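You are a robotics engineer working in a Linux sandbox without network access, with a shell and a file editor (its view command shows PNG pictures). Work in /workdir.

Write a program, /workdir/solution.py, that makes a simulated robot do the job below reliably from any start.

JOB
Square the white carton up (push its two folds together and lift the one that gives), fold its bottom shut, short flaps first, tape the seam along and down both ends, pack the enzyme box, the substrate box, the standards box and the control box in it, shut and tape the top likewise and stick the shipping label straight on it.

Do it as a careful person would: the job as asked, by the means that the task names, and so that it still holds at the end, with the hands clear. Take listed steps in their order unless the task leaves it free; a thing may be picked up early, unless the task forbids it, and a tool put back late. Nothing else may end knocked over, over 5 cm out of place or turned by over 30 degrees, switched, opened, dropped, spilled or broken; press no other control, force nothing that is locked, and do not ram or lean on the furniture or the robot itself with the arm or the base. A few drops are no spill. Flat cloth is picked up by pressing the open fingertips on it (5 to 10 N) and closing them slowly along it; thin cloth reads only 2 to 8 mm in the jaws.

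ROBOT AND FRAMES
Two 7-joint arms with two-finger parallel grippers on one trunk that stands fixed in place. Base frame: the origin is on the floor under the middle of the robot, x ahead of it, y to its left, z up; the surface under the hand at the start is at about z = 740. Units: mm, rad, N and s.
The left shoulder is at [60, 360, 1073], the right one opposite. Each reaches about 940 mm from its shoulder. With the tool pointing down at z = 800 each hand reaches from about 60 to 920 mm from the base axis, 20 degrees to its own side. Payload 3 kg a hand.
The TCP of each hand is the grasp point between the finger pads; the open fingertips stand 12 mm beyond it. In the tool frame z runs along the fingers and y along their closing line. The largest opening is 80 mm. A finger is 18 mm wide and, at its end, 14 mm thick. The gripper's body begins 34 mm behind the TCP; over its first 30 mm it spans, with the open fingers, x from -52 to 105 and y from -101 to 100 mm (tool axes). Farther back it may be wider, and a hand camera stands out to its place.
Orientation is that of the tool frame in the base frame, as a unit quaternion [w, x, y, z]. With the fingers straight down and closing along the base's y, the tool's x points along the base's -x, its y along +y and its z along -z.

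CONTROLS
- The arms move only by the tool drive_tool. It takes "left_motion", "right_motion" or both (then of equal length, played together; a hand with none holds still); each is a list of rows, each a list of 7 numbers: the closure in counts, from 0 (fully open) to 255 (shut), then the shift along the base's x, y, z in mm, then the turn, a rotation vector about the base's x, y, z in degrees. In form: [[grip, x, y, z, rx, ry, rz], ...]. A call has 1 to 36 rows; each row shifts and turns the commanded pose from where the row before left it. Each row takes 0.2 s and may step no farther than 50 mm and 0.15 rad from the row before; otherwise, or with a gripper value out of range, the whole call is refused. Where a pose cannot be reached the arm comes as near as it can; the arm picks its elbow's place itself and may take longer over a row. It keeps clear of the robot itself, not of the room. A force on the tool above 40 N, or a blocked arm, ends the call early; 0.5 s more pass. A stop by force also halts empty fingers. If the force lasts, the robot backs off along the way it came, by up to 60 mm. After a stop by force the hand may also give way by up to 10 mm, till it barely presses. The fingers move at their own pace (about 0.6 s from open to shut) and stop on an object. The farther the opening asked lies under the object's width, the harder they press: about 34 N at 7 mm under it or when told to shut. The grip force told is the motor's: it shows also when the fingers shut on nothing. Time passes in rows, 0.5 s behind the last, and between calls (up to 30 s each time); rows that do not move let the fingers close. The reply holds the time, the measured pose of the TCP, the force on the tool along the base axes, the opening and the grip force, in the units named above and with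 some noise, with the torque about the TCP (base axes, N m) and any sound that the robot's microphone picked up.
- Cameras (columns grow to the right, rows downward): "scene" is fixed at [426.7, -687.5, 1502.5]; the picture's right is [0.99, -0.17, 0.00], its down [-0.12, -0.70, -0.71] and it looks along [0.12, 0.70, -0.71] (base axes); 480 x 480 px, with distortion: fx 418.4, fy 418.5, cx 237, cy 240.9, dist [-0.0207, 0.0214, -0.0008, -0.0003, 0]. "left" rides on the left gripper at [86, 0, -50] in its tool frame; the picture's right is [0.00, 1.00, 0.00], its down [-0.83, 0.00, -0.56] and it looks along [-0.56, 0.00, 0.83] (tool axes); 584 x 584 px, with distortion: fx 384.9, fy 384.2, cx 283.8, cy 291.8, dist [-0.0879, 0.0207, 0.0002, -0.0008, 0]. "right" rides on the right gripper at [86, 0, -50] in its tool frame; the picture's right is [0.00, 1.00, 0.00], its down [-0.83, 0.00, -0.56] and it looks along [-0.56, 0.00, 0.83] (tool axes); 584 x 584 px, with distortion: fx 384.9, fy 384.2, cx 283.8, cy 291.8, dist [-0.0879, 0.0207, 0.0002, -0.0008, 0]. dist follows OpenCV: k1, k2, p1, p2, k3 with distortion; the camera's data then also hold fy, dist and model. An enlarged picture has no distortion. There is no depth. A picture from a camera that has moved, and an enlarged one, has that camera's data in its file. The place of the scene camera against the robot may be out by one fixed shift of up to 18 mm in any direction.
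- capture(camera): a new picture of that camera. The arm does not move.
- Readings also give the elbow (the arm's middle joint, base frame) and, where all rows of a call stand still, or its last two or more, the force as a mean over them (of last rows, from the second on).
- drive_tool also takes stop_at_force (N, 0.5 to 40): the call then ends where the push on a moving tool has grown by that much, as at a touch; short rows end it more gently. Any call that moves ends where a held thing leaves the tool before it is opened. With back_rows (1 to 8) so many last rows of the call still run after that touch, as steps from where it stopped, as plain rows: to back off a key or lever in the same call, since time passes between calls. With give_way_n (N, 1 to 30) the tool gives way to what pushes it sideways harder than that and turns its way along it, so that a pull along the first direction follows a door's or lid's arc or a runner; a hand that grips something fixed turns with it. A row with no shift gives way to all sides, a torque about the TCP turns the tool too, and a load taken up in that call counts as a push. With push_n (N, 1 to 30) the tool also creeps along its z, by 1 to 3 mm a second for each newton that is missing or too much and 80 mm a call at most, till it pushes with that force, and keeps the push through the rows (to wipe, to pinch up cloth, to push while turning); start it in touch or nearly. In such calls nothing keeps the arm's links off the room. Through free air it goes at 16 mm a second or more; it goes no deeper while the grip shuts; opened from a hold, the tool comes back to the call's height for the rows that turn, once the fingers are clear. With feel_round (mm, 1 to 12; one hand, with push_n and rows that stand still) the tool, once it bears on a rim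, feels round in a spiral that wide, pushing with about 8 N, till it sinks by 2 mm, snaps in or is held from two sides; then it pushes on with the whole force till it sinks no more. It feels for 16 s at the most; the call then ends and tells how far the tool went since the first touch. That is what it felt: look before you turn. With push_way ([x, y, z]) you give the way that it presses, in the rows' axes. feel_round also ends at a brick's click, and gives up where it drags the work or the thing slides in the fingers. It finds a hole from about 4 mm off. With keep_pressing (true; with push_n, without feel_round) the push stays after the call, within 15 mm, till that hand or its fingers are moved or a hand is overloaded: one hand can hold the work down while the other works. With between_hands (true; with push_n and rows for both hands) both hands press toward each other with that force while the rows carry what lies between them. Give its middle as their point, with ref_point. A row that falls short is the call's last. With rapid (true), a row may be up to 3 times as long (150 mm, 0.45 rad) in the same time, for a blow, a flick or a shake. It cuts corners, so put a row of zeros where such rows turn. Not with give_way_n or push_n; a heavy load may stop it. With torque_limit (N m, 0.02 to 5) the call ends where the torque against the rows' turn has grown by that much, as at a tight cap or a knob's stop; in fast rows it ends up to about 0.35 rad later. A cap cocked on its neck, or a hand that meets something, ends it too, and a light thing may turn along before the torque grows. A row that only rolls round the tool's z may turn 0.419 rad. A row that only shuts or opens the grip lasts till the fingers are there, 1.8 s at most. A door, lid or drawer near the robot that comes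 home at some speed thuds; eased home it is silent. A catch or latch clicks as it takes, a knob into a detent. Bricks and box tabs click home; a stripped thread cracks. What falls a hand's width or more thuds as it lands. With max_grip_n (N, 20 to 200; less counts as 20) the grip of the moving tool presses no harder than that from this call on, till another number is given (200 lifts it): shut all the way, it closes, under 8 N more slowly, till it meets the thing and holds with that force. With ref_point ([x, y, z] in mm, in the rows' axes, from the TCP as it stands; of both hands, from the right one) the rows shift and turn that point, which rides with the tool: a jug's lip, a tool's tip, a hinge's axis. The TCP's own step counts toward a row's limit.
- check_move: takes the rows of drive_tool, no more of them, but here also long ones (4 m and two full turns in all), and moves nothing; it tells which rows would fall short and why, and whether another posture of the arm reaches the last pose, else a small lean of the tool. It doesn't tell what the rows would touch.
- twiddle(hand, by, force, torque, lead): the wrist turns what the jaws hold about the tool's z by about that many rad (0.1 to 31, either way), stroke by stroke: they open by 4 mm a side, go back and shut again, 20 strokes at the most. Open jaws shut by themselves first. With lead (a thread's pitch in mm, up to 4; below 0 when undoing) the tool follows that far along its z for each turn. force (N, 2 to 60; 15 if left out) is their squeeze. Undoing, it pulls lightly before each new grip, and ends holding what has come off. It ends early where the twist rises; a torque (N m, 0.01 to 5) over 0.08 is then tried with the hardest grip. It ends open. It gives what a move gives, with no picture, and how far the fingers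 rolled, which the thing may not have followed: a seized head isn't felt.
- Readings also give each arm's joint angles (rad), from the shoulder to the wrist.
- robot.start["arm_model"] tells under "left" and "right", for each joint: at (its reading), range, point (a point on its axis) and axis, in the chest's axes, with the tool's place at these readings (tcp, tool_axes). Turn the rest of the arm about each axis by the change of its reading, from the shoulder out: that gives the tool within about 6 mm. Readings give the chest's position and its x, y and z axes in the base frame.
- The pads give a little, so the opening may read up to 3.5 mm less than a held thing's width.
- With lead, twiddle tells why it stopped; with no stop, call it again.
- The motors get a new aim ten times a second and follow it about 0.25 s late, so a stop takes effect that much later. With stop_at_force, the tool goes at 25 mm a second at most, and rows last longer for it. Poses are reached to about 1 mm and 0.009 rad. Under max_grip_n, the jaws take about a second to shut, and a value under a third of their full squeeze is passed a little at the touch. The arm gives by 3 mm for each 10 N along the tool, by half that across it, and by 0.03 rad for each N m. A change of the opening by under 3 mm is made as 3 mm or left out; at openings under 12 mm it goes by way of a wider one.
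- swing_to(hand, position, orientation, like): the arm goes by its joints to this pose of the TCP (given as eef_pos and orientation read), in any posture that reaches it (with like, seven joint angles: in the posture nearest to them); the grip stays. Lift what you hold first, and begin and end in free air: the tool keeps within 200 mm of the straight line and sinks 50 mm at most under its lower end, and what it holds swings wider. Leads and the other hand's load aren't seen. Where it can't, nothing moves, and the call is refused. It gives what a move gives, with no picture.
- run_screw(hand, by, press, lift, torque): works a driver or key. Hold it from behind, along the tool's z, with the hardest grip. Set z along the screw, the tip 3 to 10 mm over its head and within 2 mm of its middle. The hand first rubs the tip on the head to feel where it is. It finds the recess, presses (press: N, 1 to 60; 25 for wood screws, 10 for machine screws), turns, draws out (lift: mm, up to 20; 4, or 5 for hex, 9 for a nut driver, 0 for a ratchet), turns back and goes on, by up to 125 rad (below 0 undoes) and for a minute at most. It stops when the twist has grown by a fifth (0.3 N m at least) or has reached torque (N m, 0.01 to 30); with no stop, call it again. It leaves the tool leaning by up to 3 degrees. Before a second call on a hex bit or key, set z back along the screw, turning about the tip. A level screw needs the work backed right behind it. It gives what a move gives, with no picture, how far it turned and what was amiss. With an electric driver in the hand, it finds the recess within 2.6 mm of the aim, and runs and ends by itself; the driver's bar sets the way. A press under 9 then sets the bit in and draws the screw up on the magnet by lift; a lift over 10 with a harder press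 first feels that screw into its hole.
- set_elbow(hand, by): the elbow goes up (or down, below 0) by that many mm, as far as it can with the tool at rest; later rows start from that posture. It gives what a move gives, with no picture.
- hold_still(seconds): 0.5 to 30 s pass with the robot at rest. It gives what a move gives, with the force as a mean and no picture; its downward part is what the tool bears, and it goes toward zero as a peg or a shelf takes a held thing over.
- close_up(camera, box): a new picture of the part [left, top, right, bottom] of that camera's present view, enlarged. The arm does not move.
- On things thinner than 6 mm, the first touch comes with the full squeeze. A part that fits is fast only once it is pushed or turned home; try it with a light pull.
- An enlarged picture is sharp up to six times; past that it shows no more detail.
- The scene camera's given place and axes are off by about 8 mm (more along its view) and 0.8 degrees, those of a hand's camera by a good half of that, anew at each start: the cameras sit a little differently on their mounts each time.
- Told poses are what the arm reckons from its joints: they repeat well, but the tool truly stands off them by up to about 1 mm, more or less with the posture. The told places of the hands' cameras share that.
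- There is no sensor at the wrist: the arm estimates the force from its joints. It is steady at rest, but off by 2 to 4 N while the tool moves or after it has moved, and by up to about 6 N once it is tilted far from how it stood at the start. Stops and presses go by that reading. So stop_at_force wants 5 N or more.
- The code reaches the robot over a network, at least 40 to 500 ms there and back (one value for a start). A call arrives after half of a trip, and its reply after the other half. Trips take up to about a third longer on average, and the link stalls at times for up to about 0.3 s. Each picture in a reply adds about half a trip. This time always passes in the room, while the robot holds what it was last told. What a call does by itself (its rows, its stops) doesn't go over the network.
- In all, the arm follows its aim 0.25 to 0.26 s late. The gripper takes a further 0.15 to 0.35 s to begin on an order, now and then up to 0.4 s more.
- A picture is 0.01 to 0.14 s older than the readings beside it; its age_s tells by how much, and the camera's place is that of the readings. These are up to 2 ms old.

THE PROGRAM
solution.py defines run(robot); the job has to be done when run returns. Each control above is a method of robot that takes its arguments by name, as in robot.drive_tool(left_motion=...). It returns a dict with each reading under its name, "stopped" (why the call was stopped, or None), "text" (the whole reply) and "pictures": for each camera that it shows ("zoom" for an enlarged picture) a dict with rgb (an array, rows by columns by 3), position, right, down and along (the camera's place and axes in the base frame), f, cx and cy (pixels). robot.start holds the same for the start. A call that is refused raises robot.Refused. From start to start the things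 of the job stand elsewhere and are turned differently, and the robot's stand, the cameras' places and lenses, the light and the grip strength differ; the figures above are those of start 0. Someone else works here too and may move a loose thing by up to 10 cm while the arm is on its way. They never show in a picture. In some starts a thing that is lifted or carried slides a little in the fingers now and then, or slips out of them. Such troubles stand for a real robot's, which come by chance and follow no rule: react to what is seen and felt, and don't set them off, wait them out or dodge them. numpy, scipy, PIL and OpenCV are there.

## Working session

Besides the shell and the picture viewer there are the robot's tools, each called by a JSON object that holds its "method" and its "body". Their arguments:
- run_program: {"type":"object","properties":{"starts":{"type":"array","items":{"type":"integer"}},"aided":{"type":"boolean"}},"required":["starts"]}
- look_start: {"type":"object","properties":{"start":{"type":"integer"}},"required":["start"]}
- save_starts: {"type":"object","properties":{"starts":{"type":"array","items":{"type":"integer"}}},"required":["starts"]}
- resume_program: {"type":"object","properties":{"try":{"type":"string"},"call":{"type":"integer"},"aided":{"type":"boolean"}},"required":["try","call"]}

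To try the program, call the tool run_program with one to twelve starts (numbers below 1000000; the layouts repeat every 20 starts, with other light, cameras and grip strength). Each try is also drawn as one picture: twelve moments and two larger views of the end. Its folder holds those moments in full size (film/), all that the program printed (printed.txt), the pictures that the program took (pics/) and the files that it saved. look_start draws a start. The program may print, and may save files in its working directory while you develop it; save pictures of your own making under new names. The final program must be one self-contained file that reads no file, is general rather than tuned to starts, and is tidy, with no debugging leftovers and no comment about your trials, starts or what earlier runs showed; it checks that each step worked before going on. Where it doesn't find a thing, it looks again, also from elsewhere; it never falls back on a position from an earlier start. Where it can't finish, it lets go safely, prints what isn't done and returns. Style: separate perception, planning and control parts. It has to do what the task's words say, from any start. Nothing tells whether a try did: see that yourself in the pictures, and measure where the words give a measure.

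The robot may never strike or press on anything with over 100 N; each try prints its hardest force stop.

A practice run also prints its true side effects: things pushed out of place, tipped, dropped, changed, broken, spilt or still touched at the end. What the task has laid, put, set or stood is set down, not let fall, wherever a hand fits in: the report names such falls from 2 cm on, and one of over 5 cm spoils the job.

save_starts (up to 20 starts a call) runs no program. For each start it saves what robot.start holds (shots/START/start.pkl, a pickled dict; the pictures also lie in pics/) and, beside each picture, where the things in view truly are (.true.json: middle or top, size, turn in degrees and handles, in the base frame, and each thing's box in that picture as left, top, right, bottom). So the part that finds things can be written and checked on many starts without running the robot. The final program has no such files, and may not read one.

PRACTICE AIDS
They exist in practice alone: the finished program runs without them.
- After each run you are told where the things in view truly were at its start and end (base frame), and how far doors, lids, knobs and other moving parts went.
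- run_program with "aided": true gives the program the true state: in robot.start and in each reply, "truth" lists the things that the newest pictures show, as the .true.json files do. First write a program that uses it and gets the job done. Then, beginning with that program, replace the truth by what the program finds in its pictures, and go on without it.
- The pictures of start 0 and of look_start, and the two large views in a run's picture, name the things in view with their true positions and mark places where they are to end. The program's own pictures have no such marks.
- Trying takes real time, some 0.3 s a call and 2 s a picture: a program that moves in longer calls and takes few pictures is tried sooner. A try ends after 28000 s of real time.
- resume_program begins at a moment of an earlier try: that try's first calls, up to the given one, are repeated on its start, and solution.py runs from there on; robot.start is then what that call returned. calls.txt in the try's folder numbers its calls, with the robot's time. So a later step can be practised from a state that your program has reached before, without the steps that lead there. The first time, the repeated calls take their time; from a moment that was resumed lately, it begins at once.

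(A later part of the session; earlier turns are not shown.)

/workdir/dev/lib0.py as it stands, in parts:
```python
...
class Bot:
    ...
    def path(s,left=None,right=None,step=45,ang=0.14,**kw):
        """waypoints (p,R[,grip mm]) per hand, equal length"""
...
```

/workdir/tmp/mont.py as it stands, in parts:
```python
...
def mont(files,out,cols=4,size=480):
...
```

{"method": "run_program", "body": {"starts": [121,122,123,124,125,126,127,128,129,130,137,138]}}

```text
start 121: the program ran to its end; ended at 1547 s after 626 calls; force stops 0; side effects: none; picture: runs/101_start121/film.png
truly, at the start (base frame, mm): white carton middle [468.0, 221.0, 742.0], turned -98.0 degrees; enzyme box middle [671.0, 436.0, 758.0], turned 124.0 degrees; white carton inside top [424.0, 227.0, 828.0], turned -98.0 degrees; substrate box middle [463.0, 581.0, 759.0], turned 0.0 degrees; standards box middle [654.0, 558.0, 757.0], turned 118.0 degrees; control box middle [480.0, 407.0, 756.0], turned 175.0 degrees; shipping label middle [565.0, -347.0, 815.0], turned -78.0 degrees; white carton back wall middle [445.0, 52.0, 752.0], turned to 178.0 degrees (shut 90.0, open 0.0); white carton back bottom flap middle [352.0, 65.0, 752.0], turned to 0.0 degrees (shut 90.0, open 0.0); white carton back top flap middle [538.0, 39.0, 752.0], turned to 0.0 degrees (shut 90.0, open 0.0); white carton front bottom flap middle [375.0, 233.0, 742.0], turned to 0.0 degrees (shut 90.0, open 0.0); blue tape gun middle [486.0, -157.0, 769.0], turned -5.0 degrees; white carton left wall middle [473.0, 255.0, 749.0], turned to 2.0 degrees (shut 90.0, open 0.0); white carton left bottom flap middle [383.0, 268.0, 749.0], turned to 0.0 degrees (shut 90.0, open 0.0);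 white carton front top flap middle [561.0, 208.0, 742.0], turned to 0.0 degrees (shut 90.0, open 0.0); white carton left top flap middle [562.0, 243.0, 749.0], turned to 0.0 degrees (shut 90.0, open 0.0)
truly, at the end (base frame, mm): white carton middle [373.0, 89.0, 792.0], turned 78.0 degrees; shipping label middle [417.0, 87.0, 845.0], turned -13.0 degrees; label feeder middle [590.0, -341.0, 777.0], turned -78.0 degrees; white carton right top flap middle [477.0, 150.0, 838.0], turned to 91.0 degrees (shut 90.0, open 0.0); white carton right wall middle [485.0, 192.0, 792.0], turned to 87.8 degrees (shut 90.0, open 0.0); blue tape gun middle [486.0, -161.0, 769.0], turned -6.0 degrees; white carton front top flap middle [415.0, 79.0, 843.0], turned to 90.3 degrees (shut 90.0, open 0.0); white carton back top flap middle [502.0, 67.0, 843.0], turned to 90.1 degrees (shut 90.0, open 0.0)
truly, parts that move: white carton back wall turns from 90 (shut) to 0 (open) degrees: 178 at the start, 45 to 178 on the way, 92.2 at the end; white carton back bottom flap turns from 90 (shut) to 0 (open) degrees: 0 at the start, -85.7 to 90.3 on the way, 90 at the end; white carton back top flap turns from 90 (shut) to 0 (open) degrees: 0 at the start, -86.6 to 90.3 on the way, 90.1 at the end; white carton front bottom flap turns from 90 (shut) to 0 (open) degrees: 0 at the start, -85.8 to 90.3 on the way, 90 at the end; white carton left wall turns from 90 (shut) to 0 (open) degrees: 2 at the start, 2 to 135 on the way, 87.8 at the end; white carton left bottom flap turns from 90 (shut) to 0 (open) degrees: 0 at the start, 0 to 151.9 on the way, 89.7 at the end; white carton front top flap turns from 90 (shut) to 0 (open) degrees: 0 at the start, -86 to 90.3 on the way, 90.3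 at the end; white carton left top flap turns from 90 (shut) to 0 (open) degrees: 0 at the start, -36.8 to 121.6 on the way, 90 at the end
Trouble: the control box isn't in the fingers.
The job is done.

start 122: the program ran to its end; ended at 1530 s after 603 calls; force stops 0; side effects: none; picture: runs/101_start122/film.png
truly, at the start (base frame, mm): white carton middle [671.0, 225.0, 742.0], turned -87.0 degrees; enzyme box middle [654.0, 442.0, 758.0], turned 118.0 degrees; white carton inside top [626.0, 222.0, 828.0], turned -87.0 degrees; substrate box middle [657.0, 589.0, 759.0], turned 10.0 degrees; standards box middle [510.0, 508.0, 757.0], turned -178.0 degrees; control box middle [778.0, 455.0, 756.0], turned -38.0 degrees; shipping label middle [662.0, -315.0, 815.0], turned -112.0 degrees; white carton back bottom flap middle [587.0, 50.0, 752.0], turned to 0.0 degrees (shut 90.0, open 0.0); white carton back wall middle [680.0, 55.0, 752.0], turned to 178.0 degrees (shut 90.0, open 0.0); blue tape gun middle [643.0, -131.0, 769.0], turned -3.0 degrees; white carton back top flap middle [774.0, 61.0, 752.0], turned to 0.0 degrees (shut 90.0, open 0.0); white carton left bottom flap middle [579.0, 255.0, 749.0], turned to 0.0 degrees (shut 90.0, open 0.0); white carton front bottom flap middle [577.0, 220.0, 742.0], turned to 0.0 degrees (shut 90.0, open 0.0); white carton left wall middle [669.0, 260.0, 749.0], turned to 2.0 degrees (shut 90.0, open 0.0); white carton front top flap middle [764.0, 230.0, 742.0], turned to 0.0 degrees (shut 90.0, open 0.0); leaflet middle [965.0, 111.0, 873.0], turned -89.0 degrees
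truly, at the end (base frame, mm): white carton middle [591.0, 191.0, 792.0], turned -2.0 degrees; shipping label middle [595.0, 148.0, 845.0], turned -91.0 degrees; label feeder middle [686.0, -325.0, 777.0], turned -111.0 degrees; white carton front top flap middle [590.0, 148.0, 843.0], turned to 90.2 degrees (shut 90.0, open 0.0); white carton left top flap middle [513.0, 108.0, 839.0], turned to 90.0 degrees (shut 90.0, open 0.0); white carton left wall middle [469.0, 108.0, 792.0], turned to 88.1 degrees (shut 90.0, open 0.0)
truly, parts that move: white carton back bottom flap turns from 90 (shut) to 0 (open) degrees: 0 at the start, -85.9 to 90.3 on the way, 90 at the end; white carton back wall turns from 90 (shut) to 0 (open) degrees: 178 at the start, 45 to 178 on the way, 91.9 at the end; white carton back top flap turns from 90 (shut) to 0 (open) degrees: 0 at the start, -85.8 to 90.3 on the way, 90.1 at the end; white carton left bottom flap turns from 90 (shut) to 0 (open) degrees: 0 at the start, 0 to 154.8 on the way, 89.7 at the end; white carton front bottom flap turns from 90 (shut) to 0 (open) degrees: 0 at the start, -86.1 to 90.4 on the way, 90 at the end; white carton left wall turns from 90 (shut) to 0 (open) degrees: 2 at the start, 2 to 135 on the way, 88.1 at the end; white carton front top flap turns from 90 (shut) to 0 (open) degrees: 0 at the start, -85.8 to 90.3 on the way, 90.2 at the end; white carton left top flap turns from 90 (shut) to 0 (open) degrees: 0 at the start, -36.4 to 120.9 on the way, 90 at the end
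Trouble: the roller doesn't come in line with the seam.
Trouble: the left hand fell 11 mm short.
The job is done.

start 123: the program ran to its end; ended at 1412 s after 567 calls; force stops 0; side effects: none; picture: runs/101_start123/film.png
truly, at the start (base frame, mm): white carton middle [470.0, 62.0, 742.0], turned -87.0 degrees; enzyme box middle [389.0, 265.0, 758.0], turned 73.0 degrees; white carton inside top [426.0, 60.0, 828.0], turned -87.0 degrees; substrate box middle [482.0, 383.0, 759.0], turned -27.0 degrees; standards box middle [707.0, 86.0, 757.0], turned 11.0 degrees; control box middle [572.0, 250.0, 756.0], turned -13.0 degrees; shipping label middle [405.0, -495.0, 815.0], turned -89.0 degrees; white carton back wall middle [478.0, -107.0, 752.0], turned to 178.0 degrees (shut 90.0, open 0.0); white carton back top flap middle [572.0, -103.0, 752.0], turned to 0.0 degrees (shut 90.0, open 0.0); white carton back bottom flap middle [385.0, -112.0, 752.0], turned to 0.0 degrees (shut 90.0, open 0.0); white carton left wall middle [469.0, 97.0, 749.0], turned to 2.0 degrees (shut 90.0, open 0.0); white carton front top flap middle [564.0, 67.0, 742.0], turned to 0.0 degrees (shut 90.0, open 0.0); white carton front bottom flap middle [377.0, 58.0, 742.0], turned to 0.0 degrees (shut 90.0, open 0.0); white carton left top flap middle [559.0, 102.0, 749.0], turned to 0.0 degrees (shut 90.0, open 0.0); white carton left bottom flap middle [379.0, 93.0, 749.0], turned to 0.0 degrees (shut 90.0, open 0.0); blue tape gun middle [567.0, -292.0, 769.0], turned 1.0 degrees
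truly, at the end (base frame, mm): white carton middle [436.0, 76.0, 792.0], turned 77.0 degrees; shipping label middle [481.0, 74.0, 845.0], turned -13.0 degrees; label feeder middle [431.0, -495.0, 777.0], turned -89.0 degrees; blue tape gun middle [568.0, -294.0, 769.0], turned 1.0 degrees; white carton right top flap middle [540.0, 136.0, 839.0], turned to 90.0 degrees (shut 90.0, open 0.0); white carton right wall middle [548.0, 179.0, 792.0], turned to 87.8 degrees (shut 90.0, open 0.0); white carton front top flap middle [478.0, 66.0, 843.0], turned to 90.2 degrees (shut 90.0, open 0.0)
truly, parts that move: white carton back wall turns from 90 (shut) to 0 (open) degrees: 178 at the start, 45 to 178 on the way, 92.2 at the end; white carton back top flap turns from 90 (shut) to 0 (open) degrees: 0 at the start, -86.1 to 90.3 on the way, 90.1 at the end; white carton back bottom flap turns from 90 (shut) to 0 (open) degrees: 0 at the start, -85.5 to 90.3 on the way, 90 at the end; white carton left wall turns from 90 (shut) to 0 (open) degrees: 2 at the start, 2 to 135 on the way, 87.8 at the end; white carton front top flap turns from 90 (shut) to 0 (open) degrees: 0 at the start, -86.4 to 90.3 on the way, 90.2 at the end; white carton front bottom flap turns from 90 (shut) to 0 (open) degrees: 0 at the start, -86.3 to 90.3 on the way, 90 at the end; white carton left top flap turns from 90 (shut) to 0 (open) degrees: 0 at the start, -36.3 to 121.4 on the way, 90 at the end; white carton left bottom flap turns from 90 (shut) to 0 (open) degrees: 0 at the start, 0 to 152.5 on the way, 89.7 at the end
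The job is done.

start 124: the program ran to its end; ended at 2067 s after 856 calls; force stops 0; side effects: none; picture: runs/101_start124/film.png
truly, at the start (base frame, mm): white carton middle [498.0, 67.0, 742.0], turned -58.0 degrees; enzyme box middle [524.0, 280.0, 758.0], turned -177.0 degrees; white carton inside top [460.0, 43.0, 828.0], turned -58.0 degrees; substrate box middle [614.0, 419.0, 759.0], turned -13.0 degrees; standards box middle [633.0, 258.0, 757.0], turned -44.0 degrees; control box middle [717.0, 142.0, 756.0], turned -50.0 degrees; white carton back bottom flap middle [508.0, -127.0, 752.0], turned to 0.0 degrees (shut 90.0, open 0.0); blue tape gun middle [590.0, -286.0, 769.0], turned 7.0 degrees; white carton back wall middle [588.0, -78.0, 752.0], turned to 178.0 degrees (shut 90.0, open 0.0); white carton left top flap middle [556.0, 144.0, 749.0], turned to 0.0 degrees (shut 90.0, open 0.0); white carton left wall middle [480.0, 97.0, 749.0], turned to 2.0 degrees (shut 90.0, open 0.0); white carton back top flap middle [667.0, -28.0, 752.0], turned to 0.0 degrees (shut 90.0, open 0.0); white carton front top flap middle [578.0, 116.0, 742.0], turned to 0.0 degrees (shut 90.0, open 0.0); white carton left bottom flap middle [403.0, 49.0, 749.0], turned to 0.0 degrees (shut 90.0, open 0.0); white carton front bottom flap middle [418.0, 17.0, 742.0], turned to 0.0 degrees (shut 90.0, open 0.0); label feeder middle [711.0, -493.0, 777.0], turned -112.0 degrees
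truly, at the end (base frame, mm): white carton middle [516.0, 157.0, 792.0], turned -1.0 degrees; shipping label middle [522.0, 114.0, 845.0], turned -92.0 degrees; blue tape gun middle [590.0, -289.0, 769.0], turned 5.0 degrees; label feeder middle [710.0, -493.0, 777.0], turned -112.0 degrees; white carton front top flap middle [515.0, 114.0, 843.0], turned to 90.3 degrees (shut 90.0, open 0.0); white carton left top flap middle [438.0, 74.0, 839.0], turned to 90.0 degrees (shut 90.0, open 0.0)
truly, parts that move: white carton back bottom flap turns from 90 (shut) to 0 (open) degrees: 0 at the start, -86 to 90.3 on the way, 90 at the end; white carton back wall turns from 90 (shut) to 0 (open) degrees: 178 at the start, 45 to 178 on the way, 92 at the end; white carton left top flap turns from 90 (shut) to 0 (open) degrees: 0 at the start, -36 to 120.7 on the way, 90 at the end; white carton left wall turns from 90 (shut) to 0 (open) degrees: 2 at the start, 2 to 135 on the way, 88 at the end; white carton back top flap turns from 90 (shut) to 0 (open) degrees: 0 at the start, -85.9 to 90.3 on the way, 90.1 at the end; white carton front top flap turns from 90 (shut) to 0 (open) degrees: 0 at the start, -86.4 to 90.3 on the way, 90.3 at the end; white carton left bottom flap turns from 90 (shut) to 0 (open) degrees: 0 at the start, 0 to 150.5 on the way, 89.7 at the end; white carton front bottom flap turns from 90 (shut) to 0 (open) degrees: 0 at the start, -87.6 to 90.3 on the way, 90 at the end
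Trouble: the arm stopped: stopped in row 4 (right hand): the held thing left the tool; the commanded pose is now the measured one.
Trouble: the arm stopped: stopped in row 15 (right hand): the held thing left the tool; the commanded pose is now the measured one.
The job is done.

start 125: the program ran to its end; ended at 1285 s after 559 calls; force stops 0; side effects: none; picture: runs/101_start125/film.png
truly, at the start (base frame, mm): white carton middle [469.0, 129.0, 742.0], turned -109.0 degrees; enzyme box middle [680.0, 248.0, 758.0], turned -166.0 degrees; white carton inside top [427.0, 143.0, 828.0], turned -109.0 degrees; substrate box middle [379.0, 399.0, 759.0], turned -33.0 degrees; standards box middle [643.0, -21.0, 757.0], turned 25.0 degrees; control box middle [550.0, 324.0, 756.0], turned 160.0 degrees; shipping label middle [451.0, -493.0, 815.0], turned -65.0 degrees; leaflet middle [838.0, -44.0, 873.0], turned -88.0 degrees; white carton left wall middle [480.0, 162.0, 749.0], turned to 2.0 degrees (shut 90.0, open 0.0); white carton left bottom flap middle [395.0, 191.0, 749.0], turned to 0.0 degrees (shut 90.0, open 0.0); white carton left top flap middle [565.0, 133.0, 749.0], turned to 0.0 degrees (shut 90.0, open 0.0); white carton back top flap middle [502.0, -62.0, 752.0], turned to 0.0 degrees (shut 90.0, open 0.0); white carton front bottom flap middle [380.0, 159.0, 742.0], turned to 0.0 degrees (shut 90.0, open 0.0); white carton front top flap middle [558.0, 98.0, 742.0], turned to 0.0 degrees (shut 90.0, open 0.0); blue tape gun middle [436.0, -294.0, 769.0], turned 8.0 degrees; white carton back wall middle [414.0, -32.0, 752.0], turned to 178.0 degrees (shut 90.0, open 0.0)
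truly, at the end (base frame, mm): white carton middle [403.0, 74.0, 792.0], turned 78.0 degrees; shipping label middle [447.0, 74.0, 845.0], turned -12.0 degrees; label feeder middle [475.0, -482.0, 777.0], turned -65.0 degrees; blue tape gun middle [437.0, -299.0, 769.0], turned 7.0 degrees; white carton right top flap middle [506.0, 136.0, 838.0], turned to 91.1 degrees (shut 90.0, open 0.0); white carton right wall middle [513.0, 178.0, 792.0], turned to 87.9 degrees (shut 90.0, open 0.0); white carton front top flap middle [445.0, 65.0, 843.0], turned to 90.3 degrees (shut 90.0, open 0.0)
truly, parts that move: white carton left wall turns from 90 (shut) to 0 (open) degrees: 2 at the start, 2 to 135 on the way, 87.9 at the end; white carton left bottom flap turns from 90 (shut) to 0 (open) degrees: 0 at the start, 0 to 152 on the way, 89.7 at the end; white carton left top flap turns from 90 (shut) to 0 (open) degrees: 0 at the start, -36.8 to 120.7 on the way, 90 at the end; white carton back top flap turns from 90 (shut) to 0 (open) degrees: 0 at the start, -85.9 to 90.3 on the way, 90.1 at the end; white carton front bottom flap turns from 90 (shut) to 0 (open) degrees: 0 at the start, -86.8 to 90.3 on the way, 90 at the end; white carton front top flap turns from 90 (shut) to 0 (open) degrees: 0 at the start, -86.4 to 90.3 on the way, 90.3 at the end; white carton back wall turns from 90 (shut) to 0 (open) degrees: 178 at the start, 45 to 178 on the way, 92.1 at the end; white carton right top flap turns from 90 (shut) to 0 (open) degrees: -0 at the start, -0 to 152.3 on the way, 91.1 at the end
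The job is done.

start 126: the program ran to its end; ended at 1296 s after 567 calls; force stops 0; side effects: none; picture: runs/101_start126/film.png
truly, at the start (base frame, mm): white carton middle [500.0, 198.0, 742.0], turned -77.0 degrees; enzyme box middle [595.0, 534.0, 758.0], turned 47.0 degrees; white carton inside top [456.0, 188.0, 828.0], turned -77.0 degrees; substrate box middle [492.0, 524.0, 759.0], turned -122.0 degrees; standards box middle [395.0, 387.0, 757.0], turned 135.0 degrees; control box middle [741.0, 443.0, 756.0], turned -145.0 degrees; shipping label middle [635.0, -341.0, 815.0], turned -66.0 degrees; white carton back top flap middle [630.0, 54.0, 752.0], turned to 0.0 degrees (shut 90.0, open 0.0); white carton back wall middle [539.0, 33.0, 752.0], turned to 178.0 degrees (shut 90.0, open 0.0); blue tape gun middle [540.0, -142.0, 769.0], turned -6.0 degrees; white carton back bottom flap middle [448.0, 11.0, 752.0], turned to 0.0 degrees (shut 90.0, open 0.0); leaflet middle [863.0, 109.0, 873.0], turned -100.0 degrees; white carton front top flap middle [591.0, 220.0, 742.0], turned to 0.0 degrees (shut 90.0, open 0.0); white carton left top flap middle [579.0, 253.0, 749.0], turned to 0.0 degrees (shut 90.0, open 0.0); white carton left wall middle [492.0, 232.0, 749.0], turned to 2.0 degrees (shut 90.0, open 0.0); white carton front bottom flap middle [409.0, 176.0, 742.0], turned to 0.0 degrees (shut 90.0, open 0.0)
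truly, at the end (base frame, mm): white carton middle [412.0, 101.0, 792.0], turned 78.0 degrees; shipping label middle [458.0, 103.0, 845.0], turned -13.0 degrees; white carton right top flap middle [515.0, 163.0, 839.0], turned to 90.0 degrees (shut 90.0, open 0.0); label feeder middle [659.0, -330.0, 777.0], turned -66.0 degrees; white carton right wall middle [523.0, 205.0, 792.0], turned to 87.8 degrees (shut 90.0, open 0.0); white carton front top flap middle [454.0, 92.0, 843.0], turned to 90.3 degrees (shut 90.0, open 0.0); white carton back top flap middle [541.0, 80.0, 843.0], turned to 90.1 degrees (shut 90.0, open 0.0); blue tape gun middle [542.0, -145.0, 769.0], turned -8.0 degrees
truly, parts that move: white carton back top flap turns from 90 (shut) to 0 (open) degrees: 0 at the start, -85.8 to 90.3 on the way, 90.1 at the end; white carton back wall turns from 90 (shut) to 0 (open) degrees: 178 at the start, 45.2 to 178 on the way, 92.2 at the end; white carton back bottom flap turns from 90 (shut) to 0 (open) degrees: 0 at the start, -85.8 to 90.3 on the way, 90 at the end; white carton front top flap turns from 90 (shut) to 0 (open) degrees: 0 at the start, -86.9 to 90.3 on the way, 90.3 at the end; white carton left top flap turns from 90 (shut) to 0 (open) degrees: 0 at the start, -36.5 to 121.4 on the way, 90 at the end; white carton left wall turns from 90 (shut) to 0 (open) degrees: 2 at the start, 2 to 134.8 on the way, 87.8 at the end; white carton front bottom flap turns from 90 (shut) to 0 (open) degrees: 0 at the start, -86.2 to 90.3 on the way, 90 at the end; white carton left bottom flap turns from 90 (shut) to 0 (open) degrees: 0 at the start, 0 to 155 on the way, 89.7 at the end
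The job is done.

start 127: the program ran to its end; ended at 2146 s after 869 calls; force stops 0; side effects: none; picture: runs/101_start127/film.png
truly, at the start (base frame, mm): white carton middle [389.0, 288.0, 742.0], turned -55.0 degrees; enzyme box middle [615.0, 343.0, 758.0], turned 159.0 degrees; white carton inside top [352.0, 263.0, 828.0], turned -55.0 degrees; substrate box middle [471.0, 537.0, 759.0], turned -115.0 degrees; standards box middle [368.0, 502.0, 757.0], turned -23.0 degrees; control box middle [667.0, 467.0, 756.0], turned -80.0 degrees; shipping label middle [435.0, -408.0, 815.0], turned -112.0 degrees; white carton back bottom flap middle [410.0, 95.0, 752.0], turned to 0.0 degrees (shut 90.0, open 0.0); white carton right bottom flap middle [434.0, 69.0, 745.0], turned to -0.0 degrees (shut 90.0, open 0.0); white carton back wall middle [487.0, 150.0, 752.0], turned to 178.0 degrees (shut 90.0, open 0.0); white carton right wall middle [507.0, 121.0, 745.0], turned to 2.0 degrees (shut 90.0, open 0.0); white carton left top flap middle [442.0, 369.0, 749.0], turned to 0.0 degrees (shut 90.0, open 0.0); white carton back top flap middle [563.0, 204.0, 752.0], turned to 0.0 degrees (shut 90.0, open 0.0); white carton front top flap middle [465.0, 342.0, 742.0], turned to 0.0 degrees (shut 90.0, open 0.0); white carton left wall middle [369.0, 317.0, 749.0], turned to 2.0 degrees (shut 90.0, open 0.0); white carton front bottom flap middle [312.0, 234.0, 742.0], turned to 0.0 degrees (shut 90.0, open 0.0)
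truly, at the end (base frame, mm): white carton middle [460.0, 149.0, 792.0], turned -2.0 degrees; shipping label middle [465.0, 105.0, 845.0], turned -91.0 degrees; label feeder middle [459.0, -418.0, 777.0], turned -112.0 degrees; blue tape gun middle [484.0, -208.0, 769.0], turned 5.0 degrees; white carton front top flap middle [458.0, 106.0, 843.0], turned to 90.3 degrees (shut 90.0, open 0.0); white carton right top flap middle [539.0, 58.0, 839.0], turned to 90.0 degrees (shut 90.0, open 0.0); white carton left top flap middle [381.0, 66.0, 839.0], turned to 90.0 degrees (shut 90.0, open 0.0)
truly, parts that move: white carton back bottom flap turns from 90 (shut) to 0 (open) degrees: 0 at the start, -86.5 to 90.4 on the way, 90 at the end; white carton right bottom flap turns from 90 (shut) to 0 (open) degrees: -0 at the start, -0 to 155.8 on the way, 89.7 at the end; white carton back wall turns from 90 (shut) to 0 (open) degrees: 178 at the start, 45 to 178 on the way, 92.2 at the end; white carton right wall turns from 90 (shut) to 0 (open) degrees: 2 at the start, 2 to 135 on the way, 87.8 at the end; white carton left top flap turns from 90 (shut) to 0 (open) degrees: 0 at the start, -36.7 to 123.1 on the way, 90 at the end; white carton back top flap turns from 90 (shut) to 0 (open) degrees: 0 at the start, -86.8 to 90.3 on the way, 90.1 at the end; white carton front top flap turns from 90 (shut) to 0 (open) degrees: 0 at the start, -86.6 to 90.3 on the way, 90.3 at the end; white carton left wall turns from 90 (shut) to 0 (open) degrees: 2 at the start, 2 to 135 on the way, 87.8 at the end
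Trouble: the arm stopped: stopped in row 17 (right hand): the held thing left the tool; the commanded pose is now the measured one.
Trouble: the arm stopped: stopped in row 23 (right hand): the held thing left the tool; the commanded pose is now the measured one.
Trouble: the arm stopped: stopped in row 11 (left hand): the force on the tool changed by as much as was asked; the commanded pose now lies on the row's line, as far along as the tool got.
The job is done.

start 128: the program ran to its end; ended at 1397 s after 547 calls; force stops 0; side effects: none; picture: runs/101_start128/film.png
truly, at the start (base frame, mm): white carton middle [549.0, 169.0, 742.0], turned -88.0 degrees; enzyme box middle [541.0, 351.0, 758.0], turned 47.0 degrees; white carton inside top [504.0, 167.0, 828.0], turned -88.0 degrees; substrate box middle [496.0, 455.0, 759.0], turned 40.0 degrees; standards box middle [762.0, 314.0, 757.0], turned 15.0 degrees; control box middle [636.0, 380.0, 756.0], turned -39.0 degrees; shipping label middle [669.0, -355.0, 815.0], turned -88.0 degrees; white carton back wall middle [555.0, -1.0, 752.0], turned to 178.0 degrees (shut 90.0, open 0.0); white carton back bottom flap middle [462.0, -5.0, 752.0], turned to 0.0 degrees (shut 90.0, open 0.0); white carton right wall middle [557.0, -36.0, 745.0], turned to 2.0 degrees (shut 90.0, open 0.0); white carton right bottom flap middle [467.0, -40.0, 745.0], turned to -0.0 degrees (shut 90.0, open 0.0); white carton back top flap middle [649.0, 3.0, 752.0], turned to 0.0 degrees (shut 90.0, open 0.0); blue tape gun middle [612.0, -184.0, 769.0], turned -6.0 degrees; white carton front bottom flap middle [455.0, 165.0, 742.0], turned to 0.0 degrees (shut 90.0, open 0.0); white carton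 left bottom flap middle [457.0, 200.0, 749.0], turned to 0.0 degrees (shut 90.0, open 0.0); white carton left wall middle [547.0, 204.0, 749.0], turned to 2.0 degrees (shut 90.0, open 0.0)
truly, at the end (base frame, mm): white carton middle [534.0, 149.0, 792.0], turned -1.0 degrees; shipping label middle [538.0, 105.0, 845.0], turned -92.0 degrees; label feeder middle [695.0, -354.0, 777.0], turned -88.0 degrees; white carton front top flap middle [533.0, 106.0, 843.0], turned to 90.2 degrees (shut 90.0, open 0.0); blue tape gun middle [612.0, -187.0, 769.0], turned -7.0 degrees; white carton left top flap middle [456.0, 65.0, 839.0], turned to 90.0 degrees (shut 90.0, open 0.0)
truly, parts that move: white carton back wall turns from 90 (shut) to 0 (open) degrees: 178 at the start, 45 to 178 on the way, 91.7 at the end; white carton back bottom flap turns from 90 (shut) to 0 (open) degrees: 0 at the start, -86.3 to 90.3 on the way, 90 at the end; white carton right wall turns from 90 (shut) to 0 (open) degrees: 2 at the start, 2 to 135 on the way, 88.3 at the end; white carton right bottom flap turns from 90 (shut) to 0 (open) degrees: -0 at the start, -0 to 151.5 on the way, 89.7 at the end; white carton back top flap turns from 90 (shut) to 0 (open) degrees: 0 at the start, -86.4 to 90.3 on the way, 90.1 at the end; white carton front bottom flap turns from 90 (shut) to 0 (open) degrees: 0 at the start, -86.3 to 90.3 on the way, 90 at the end; white carton left bottom flap turns from 90 (shut) to 0 (open) degrees: 0 at the start, 0 to 149.8 on the way, 89.7 at the end; white carton left wall turns from 90 (shut) to 0 (open) degrees: 2 at the start, 2 to 135 on the way, 88.3 at the end
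The job is done.

start 129: the program ran to its end; ended at 1359 s after 568 calls; force stops 0; side effects: none; picture: runs/101_start129/film.png
truly, at the start (base frame, mm): white carton middle [646.0, 157.0, 742.0], turned -67.0 degrees; enzyme box middle [451.0, 365.0, 758.0], turned -97.0 degrees; white carton inside top [605.0, 140.0, 828.0], turned -67.0 degrees; substrate box middle [609.0, 388.0, 759.0], turned -102.0 degrees; standards box middle [735.0, 458.0, 757.0], turned 29.0 degrees; control box middle [833.0, 395.0, 756.0], turned 38.0 degrees; shipping label middle [749.0, -435.0, 815.0], turned -99.0 degrees; white carton back bottom flap middle [626.0, -36.0, 752.0], turned to 0.0 degrees (shut 90.0, open 0.0); white carton right bottom flap middle [643.0, -67.0, 745.0], turned to -0.0 degrees (shut 90.0, open 0.0); white carton front bottom flap middle [560.0, 121.0, 742.0], turned to 0.0 degrees (shut 90.0, open 0.0); white carton left bottom flap middle [550.0, 155.0, 749.0], turned to 0.0 degrees (shut 90.0, open 0.0); white carton back wall middle [712.0, 1.0, 752.0], turned to 178.0 degrees (shut 90.0, open 0.0); white carton right wall middle [726.0, -32.0, 745.0], turned to 2.0 degrees (shut 90.0, open 0.0); blue tape gun middle [655.0, -243.0, 769.0], turned 6.0 degrees; white carton left wall middle [633.0, 190.0, 749.0], turned to 2.0 degrees (shut 90.0, open 0.0); white carton left top flap middle [716.0, 225.0, 749.0], turned to 0.0 degrees (shut 90.0, open 0.0)
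truly, at the end (base frame, mm): white carton middle [538.0, 150.0, 792.0], turned 0.0 degrees; shipping label middle [542.0, 106.0, 845.0], turned -90.0 degrees; white carton front top flap middle [538.0, 107.0, 843.0], turned to 90.2 degrees (shut 90.0, open 0.0); blue tape gun middle [658.0, -249.0, 769.0], turned 5.0 degrees; label feeder middle [775.0, -439.0, 777.0], turned -99.0 degrees; white carton left top flap middle [460.0, 64.0, 839.0], turned to 90.0 degrees (shut 90.0, open 0.0)
truly, parts that move: white carton back bottom flap turns from 90 (shut) to 0 (open) degrees: 0 at the start, -86.2 to 90.3 on the way, 90 at the end; white carton right bottom flap turns from 90 (shut) to 0 (open) degrees: -0 at the start, -0 to 152.8 on the way, 89.7 at the end; white carton front bottom flap turns from 90 (shut) to 0 (open) degrees: 0 at the start, -85.7 to 90.4 on the way, 90 at the end; white carton left bottom flap turns from 90 (shut) to 0 (open) degrees: 0 at the start, 0 to 152.1 on the way, 89.7 at the end; white carton back wall turns from 90 (shut) to 0 (open) degrees: 178 at the start, 45 to 178 on the way, 90.7 at the end; white carton right wall turns from 90 (shut) to 0 (open) degrees: 2 at the start, 2 to 135 on the way, 89.3 at the end; white carton left wall turns from 90 (shut) to 0 (open) degrees: 2 at the start, 2 to 135 on the way, 89.3 at the end; white carton left top flap turns from 90 (shut) to 0 (open) degrees: 0 at the start, -36.7 to 121.4 on the way, 90 at the end
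The job is done.

start 130: the program ran to its end; ended at 1657 s after 692 calls; force stops 0; side effects: none; picture: runs/101_start130/film.png
truly, at the start (base frame, mm): white carton middle [598.0, 99.0, 742.0], turned -123.0 degrees; enzyme box middle [416.0, 235.0, 758.0], turned -26.0 degrees; white carton inside top [561.0, 123.0, 828.0], turned -123.0 degrees; substrate box middle [618.0, 332.0, 759.0], turned 88.0 degrees; standards box middle [431.0, 455.0, 757.0], turned 113.0 degrees; control box middle [763.0, 226.0, 756.0], turned -139.0 degrees; shipping label middle [659.0, -445.0, 815.0], turned -92.0 degrees; white carton back top flap middle [583.0, -95.0, 752.0], turned to 0.0 degrees (shut 90.0, open 0.0); white carton back wall middle [505.0, -43.0, 752.0], turned to 178.0 degrees (shut 90.0, open 0.0); blue tape gun middle [606.0, -280.0, 769.0], turned -8.0 degrees; white carton back bottom flap middle [427.0, 8.0, 752.0], turned to 0.0 degrees (shut 90.0, open 0.0); white carton right bottom flap middle [411.0, -23.0, 745.0], turned to -0.0 degrees (shut 90.0, open 0.0); white carton front top flap middle [677.0, 47.0, 742.0], turned to 0.0 degrees (shut 90.0, open 0.0); white carton left top flap middle [693.0, 79.0, 749.0], turned to 0.0 degrees (shut 90.0, open 0.0); white carton left wall middle [618.0, 128.0, 749.0], turned to 2.0 degrees (shut 90.0, open 0.0); white carton left bottom flap middle [542.0, 177.0, 749.0], turned to 0.0 degrees (shut 90.0, open 0.0)
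truly, at the end (base frame, mm): white carton middle [521.0, 154.0, 792.0], turned -2.0 degrees; shipping label middle [528.0, 111.0, 845.0], turned -91.0 degrees; label feeder middle [685.0, -445.0, 777.0], turned -92.0 degrees; blue tape gun middle [608.0, -282.0, 769.0], turned -9.0 degrees; white carton front top flap middle [519.0, 110.0, 843.0], turned to 90.3 degrees (shut 90.0, open 0.0); white carton left top flap middle [443.0, 70.0, 839.0], turned to 90.0 degrees (shut 90.0, open 0.0)
truly, parts that move: white carton back top flap turns from 90 (shut) to 0 (open) degrees: 0 at the start, -86 to 90.3 on the way, 90.1 at the end; white carton back wall turns from 90 (shut) to 0 (open) degrees: 178 at the start, 45 to 178 on the way, 92.2 at the end; white carton back bottom flap turns from 90 (shut) to 0 (open) degrees: 0 at the start, -86.5 to 90.3 on the way, 90 at the end; white carton right bottom flap turns from 90 (shut) to 0 (open) degrees: -0 at the start, -0 to 152.4 on the way, 89.7 at the end; white carton front top flap turns from 90 (shut) to 0 (open) degrees: 0 at the start, -86.7 to 90.3 on the way, 90.3 at the end; white carton left top flap turns from 90 (shut) to 0 (open) degrees: 0 at the start, -36.5 to 121.9 on the way, 90 at the end; white carton left wall turns from 90 (shut) to 0 (open) degrees: 2 at the start, 2 to 135 on the way, 87.8 at the end; white carton left bottom flap turns from 90 (shut) to 0 (open) degrees: 0 at the start, 0 to 151.5 on the way, 89.7 at the end
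Trouble: the arm stopped: stopped in row 8 (left hand): the held thing left the tool; the commanded pose is now the measured one.
Trouble: the arm stopped: stopped in row 13 (left hand): the held thing left the tool; the commanded pose is now the measured one.
Trouble: the arm stopped: stopped in row 6 (right hand): the held thing left the tool; the commanded pose is now the measured one.
The job is done.

start 137: the program ran to its end; ended at 1293 s after 568 calls; force stops 0; side effects: none; picture: runs/101_start137/film.png
truly, at the start (base frame, mm): white carton middle [576.0, 72.0, 742.0], turned -106.0 degrees; enzyme box middle [745.0, 268.0, 758.0], turned 99.0 degrees; white carton inside top [534.0, 85.0, 828.0], turned -106.0 degrees; substrate box middle [609.0, 460.0, 759.0], turned 34.0 degrees; standards box middle [744.0, 433.0, 757.0], turned -77.0 degrees; control box middle [664.0, 315.0, 756.0], turned 9.0 degrees; shipping label middle [527.0, -496.0, 815.0], turned -91.0 degrees; white carton back wall middle [528.0, -91.0, 752.0], turned to 178.0 degrees (shut 90.0, open 0.0); white carton back top flap middle [618.0, -117.0, 752.0], turned to 0.0 degrees (shut 90.0, open 0.0); white carton back bottom flap middle [438.0, -64.0, 752.0], turned to 0.0 degrees (shut 90.0, open 0.0); white carton front top flap middle [666.0, 46.0, 742.0], turned to 0.0 degrees (shut 90.0, open 0.0); white carton front bottom flap middle [486.0, 99.0, 742.0], turned to 0.0 degrees (shut 90.0, open 0.0); blue tape gun middle [622.0, -318.0, 769.0], turned -3.0 degrees; white carton left wall middle [586.0, 106.0, 749.0], turned to 2.0 degrees (shut 90.0, open 0.0); white carton left top flap middle [673.0, 81.0, 749.0], turned to 0.0 degrees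 (shut 90.0, open 0.0); white carton left bottom flap middle [500.0, 131.0, 749.0], turned to 0.0 degrees (shut 90.0, open 0.0)
truly, at the end (base frame, mm): white carton middle [452.0, 79.0, 792.0], turned 78.0 degrees; shipping label middle [495.0, 74.0, 845.0], turned -12.0 degrees; label feeder middle [553.0, -496.0, 777.0], turned -91.0 degrees; blue tape gun middle [624.0, -321.0, 769.0], turned -4.0 degrees; white carton right top flap middle [554.0, 138.0, 839.0], turned to 90.0 degrees (shut 90.0, open 0.0); white carton right wall middle [563.0, 181.0, 792.0], turned to 89.5 degrees (shut 90.0, open 0.0); white carton front top flap middle [495.0, 70.0, 843.0], turned to 90.2 degrees (shut 90.0, open 0.0)
truly, parts that move: white carton back wall turns from 90 (shut) to 0 (open) degrees: 178 at the start, 45 to 178 on the way, 90.5 at the end; white carton back top flap turns from 90 (shut) to 0 (open) degrees: 0 at the start, -86.6 to 90.3 on the way, 90.1 at the end; white carton back bottom flap turns from 90 (shut) to 0 (open) degrees: 0 at the start, -85.8 to 90.3 on the way, 90 at the end; white carton front top flap turns from 90 (shut) to 0 (open) degrees: 0 at the start, -86.4 to 90.3 on the way, 90.2 at the end; white carton front bottom flap turns from 90 (shut) to 0 (open) degrees: 0 at the start, -86 to 90.4 on the way, 90 at the end; white carton left wall turns from 90 (shut) to 0 (open) degrees: 2 at the start, 2 to 135 on the way, 89.5 at the end; white carton left top flap turns from 90 (shut) to 0 (open) degrees: 0 at the start, -36 to 121.8 on the way, 90 at the end; white carton left bottom flap turns from 90 (shut) to 0 (open) degrees: 0 at the start, 0 to 152.6 on the way, 89.7 at the end
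The job is done.

start 138: the program ran to its end; ended at 1558 s after 656 calls; force stops 0; side effects: none; picture: runs/101_start138/film.png
truly, at the start (base frame, mm): white carton middle [489.0, 163.0, 742.0], turned -87.0 degrees; enzyme box middle [668.0, 262.0, 758.0], turned 76.0 degrees; white carton inside top [444.0, 160.0, 828.0], turned -87.0 degrees; substrate box middle [551.0, 452.0, 759.0], turned 168.0 degrees; standards box middle [717.0, 26.0, 757.0], turned 63.0 degrees; control box middle [761.0, 227.0, 756.0], turned 70.0 degrees; shipping label middle [517.0, -406.0, 815.0], turned -64.0 degrees; white carton left wall middle [487.0, 198.0, 749.0], turned to 2.0 degrees (shut 90.0, open 0.0); blue tape gun middle [575.0, -188.0, 769.0], turned -15.0 degrees; white carton left bottom flap middle [397.0, 193.0, 749.0], turned to 0.0 degrees (shut 90.0, open 0.0); white carton left top flap middle [577.0, 203.0, 749.0], turned to 0.0 degrees (shut 90.0, open 0.0); white carton front bottom flap middle [395.0, 158.0, 742.0], turned to 0.0 degrees (shut 90.0, open 0.0); white carton front top flap middle [583.0, 169.0, 742.0], turned to 0.0 degrees (shut 90.0, open 0.0); white carton back top flap middle [593.0, -1.0, 752.0], turned to 0.0 degrees (shut 90.0, open 0.0); white carton back wall middle [499.0, -6.0, 752.0], turned to 178.0 degrees (shut 90.0, open 0.0); white carton back bottom flap middle [405.0, -12.0, 752.0], turned to 0.0 degrees (shut 90.0, open 0.0)
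truly, at the end (base frame, mm): white carton middle [435.0, 77.0, 792.0], turned 77.0 degrees; shipping label middle [480.0, 72.0, 845.0], turned -14.0 degrees; label feeder middle [540.0, -395.0, 777.0], turned -64.0 degrees; white carton right top flap middle [539.0, 136.0, 838.0], turned to 91.6 degrees (shut 90.0, open 0.0); white carton right wall middle [548.0, 179.0, 792.0], turned to 88.5 degrees (shut 90.0, open 0.0); blue tape gun middle [574.0, -192.0, 769.0], turned -15.0 degrees; white carton front top flap middle [477.0, 68.0, 843.0], turned to 90.3 degrees (shut 90.0, open 0.0)
truly, parts that move: white carton left wall turns from 90 (shut) to 0 (open) degrees: 2 at the start, 2 to 135 on the way, 88.5 at the end; white carton left bottom flap turns from 90 (shut) to 0 (open) degrees: 0 at the start, 0 to 151.9 on the way, 89.7 at the end; white carton left top flap turns from 90 (shut) to 0 (open) degrees: 0 at the start, -36.6 to 120.6 on the way, 90 at the end; white carton front bottom flap turns from 90 (shut) to 0 (open) degrees: 0 at the start, -85.8 to 90.4 on the way, 90 at the end; white carton front top flap turns from 90 (shut) to 0 (open) degrees: 0 at the start, -86.7 to 90.3 on the way, 90.3 at the end; white carton back top flap turns from 90 (shut) to 0 (open) degrees: 0 at the start, -86.4 to 90.3 on the way, 90.1 at the end; white carton back wall turns from 90 (shut) to 0 (open) degrees: 178 at the start, 45 to 178 on the way, 91.5 at the end; white carton back bottom flap turns from 90 (shut) to 0 (open) degrees: 0 at the start, -85.9 to 90.3 on the way, 90 at the end
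Trouble: the enzyme box isn't in the fingers.
Trouble: the arm stopped: stopped in row 6 (left hand): the held thing left the tool; the commanded pose is now the measured one.
The job is done.
```

```bash
cd /workdir; ls runs/101_start121 runs/101_start121/film; ls runs/101_start123/pics/*.png | wc -l; ls runs/101_start123/pics/*.png | xargs -n1 basename | tr '\n' ' '; head -c 600 runs/101_start123/calls.txt; cat tmp/mont.py
```

```text
runs/101_start121:
calls.txt
film
film.png
pics
printed.txt
solution.py

runs/101_start121/film:
00_0s.png
01_54s.png
02_107s.png
03_155s.png
04_238s.png
05_335s.png
06_534s.png
07_739s.png
08_914s.png
09_1069s.png
10_1333s.png
11_1547s.png
91
000_left.png 000_right.png 000_scene.png 003_left.png 004_right.png 007_left.png 008_right.png 011_left.png 012_right.png 014_left.png 015_right.png 018_left.png 019_right.png 024_left.png 036_left.png 049_left.png 061_left.png 075_left.png 076_right.png 088_left.png 089_right.png 109_left.png 110_right.png 127_left.png 128_right.png 136_left.png 137_right.png 152_left.png 153_right.png 165_left.png 166_right.png 175_right.png 179_right.png 188_left.png 244_right.png 249_left.png 250_right.png 252_left.png 253_right.png 267_left.png 268_right.png 276_left.png 277_right.png 289_left.png 290_right.png 297_left.png 315_left.png 316_right.png 320_left.png 322_left.png 332_left.png 333_right.png 337_left.png 339_left.png 344_left.png 362_left.png 363_right.png 367_left.png 370_left.png 378_left.png 379_right.png 384_left.png 386_left.png 392_left.png 410_left.png 411_right.png 415_left.png 417_left.png 421_left.png 439_left.png 440_right.png 444_left.png 446_left.png 459_left.png 460_right.png 481_left.png 482_right.png 490_right.png 495_right.png 504_left.png 559_right.png 564_left.png 565_right.png 567_left.png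 568_right.png 578_left.png 579_right.png 584_right.png 593_right.png 619_left.png 620_right.png 1 1.3 s drive_tool
2 4.0 s drive_tool
3 4.3 s capture
4 4.7 s capture
5 7.6 s drive_tool
6 7.9 s capture
7 8.3 s capture
8 12.7 s drive_tool
9 12.9 s capture
10 13.3 s capture
11 16.1 s drive_tool
12 16.3 s capture
13 16.7 s capture
14 20.1 s drive_tool
15 20.3 s capture
16 20.7 s capture
17 21.9 s drive_tool
18 24.4 s drive_tool
19 40.9 s drive_tool
20 41.2 s capture
21 43.8 s drive_tool
22 46.6 s drive_tool
23 48.6 s drive_tool
24 53.2 s drive_tool
25 56.8 s drive_tool
26 58.4 s drive_tool
27 59.9 s drive_tool
28 62.5 s drive_tool
29 62.8 s capture
30 65.4 s drive_tool
31 68.5 s drive_tool
3import sys,cv2,numpy as np
def mont(files,out,cols=4,size=480):
    ims=[]
    for f in files:
        im=cv2.imread(f) if isinstance(f,str) else f
        h,w=im.shape[:2]; s=size/max(h,w)
        im=cv2.resize(im,(int(w*s),int(h*s)),interpolation=cv2.INTER_AREA if s<1 else cv2.INTER_CUBIC)
        c=np.zeros((size,size,3),np.uint8); c[:im.shape[0],:im.shape[1]]=im
        if isinstance(f,str): cv2.putText(c,f[-32:],(3,14),0,0.45,(0,255,255),1)
        ims.append(c)
    while len(ims)%cols: ims.append(np.zeros_like(ims[0]))
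    cv2.imwrite(out,np.vstack([np.hstack(ims[i:i+cols]) for i in range(0,len(ims),cols)]))
if __name__=='__main__':
    mont(sys.argv[4:],sys.argv[1],int(sys.argv[2]),int(sys.argv[3]))
```

View /workdir/runs/101_start127/film.png

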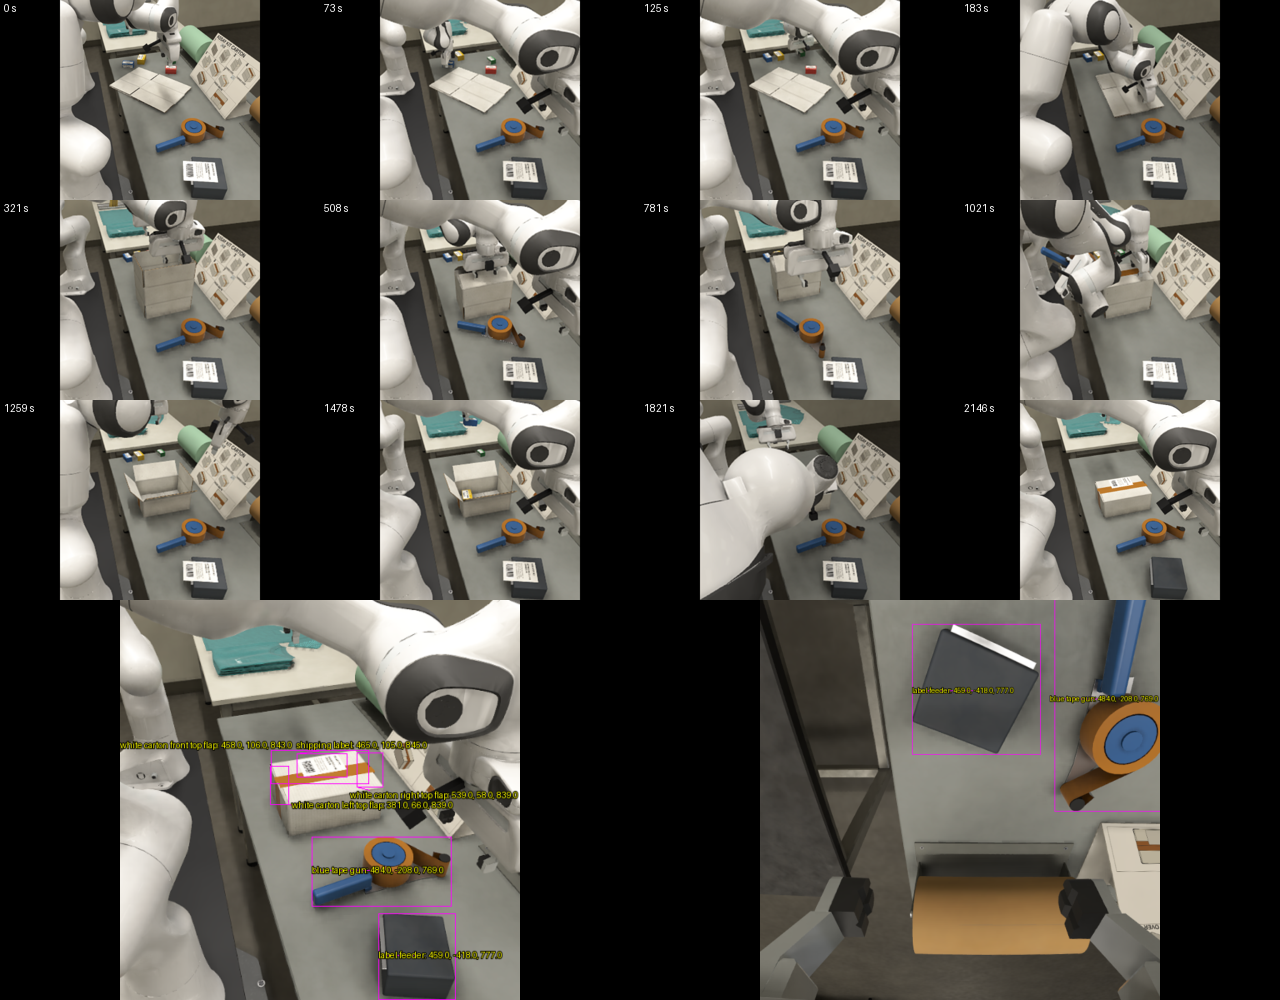

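```bash
cd /workdir; cat > tmp/verify.py <<'E'
import sys,glob,json,os,numpy as np
sys.path.insert(0,'/workdir/tmp'); from mont import mont
lab,ins,tp=[],[],[]
for d in sorted(glob.glob(f'runs/{sys.argv[1]}_start*')):
    P=sorted(glob.glob(d+'/pics/*.png'),key=lambda f:int(os.path.basename(f).split('_')[0])); N=[int(os.path.basename(f).split('_')[0]) for f in P]; H=[os.path.basename(f).split('_')[1][0] for f in P]
    J=[json.load(open(f[:-4]+'.json')) for f in P]
    lab.append(P[-2])
    k=[i for i in range(len(P)-1) if H[i]=='l' and H[i+1]=='r' and N[i+1]==N[i]+1 and J[i]['along'][0]*J[i+1]['along'][0]<-0.08 and N[i]>150 and abs(J[i]['position'][0]-J[i+1]['position'][0])>300]
    b=[i for i in range(3,len(P)) if H[i-3:i+1]==list('lrll') and N[i]-N[i-1]<=4 and N[i-2]==N[i-3]+1]
    ins.append(P[b[-1]]); first=[i for i in k if i<b[-1]][-1]; tp+=[P[first],P[first+1],P[k[-1]],P[k[-1]+1]]
mont(lab,'tmp/m1.jpg',4,400); mont(ins,'tmp/m2.jpg',4,400); mont(tp,'tmp/m3.jpg',8,250)
E
python3 tmp/verify.py 101
```

```text
(no output)
```

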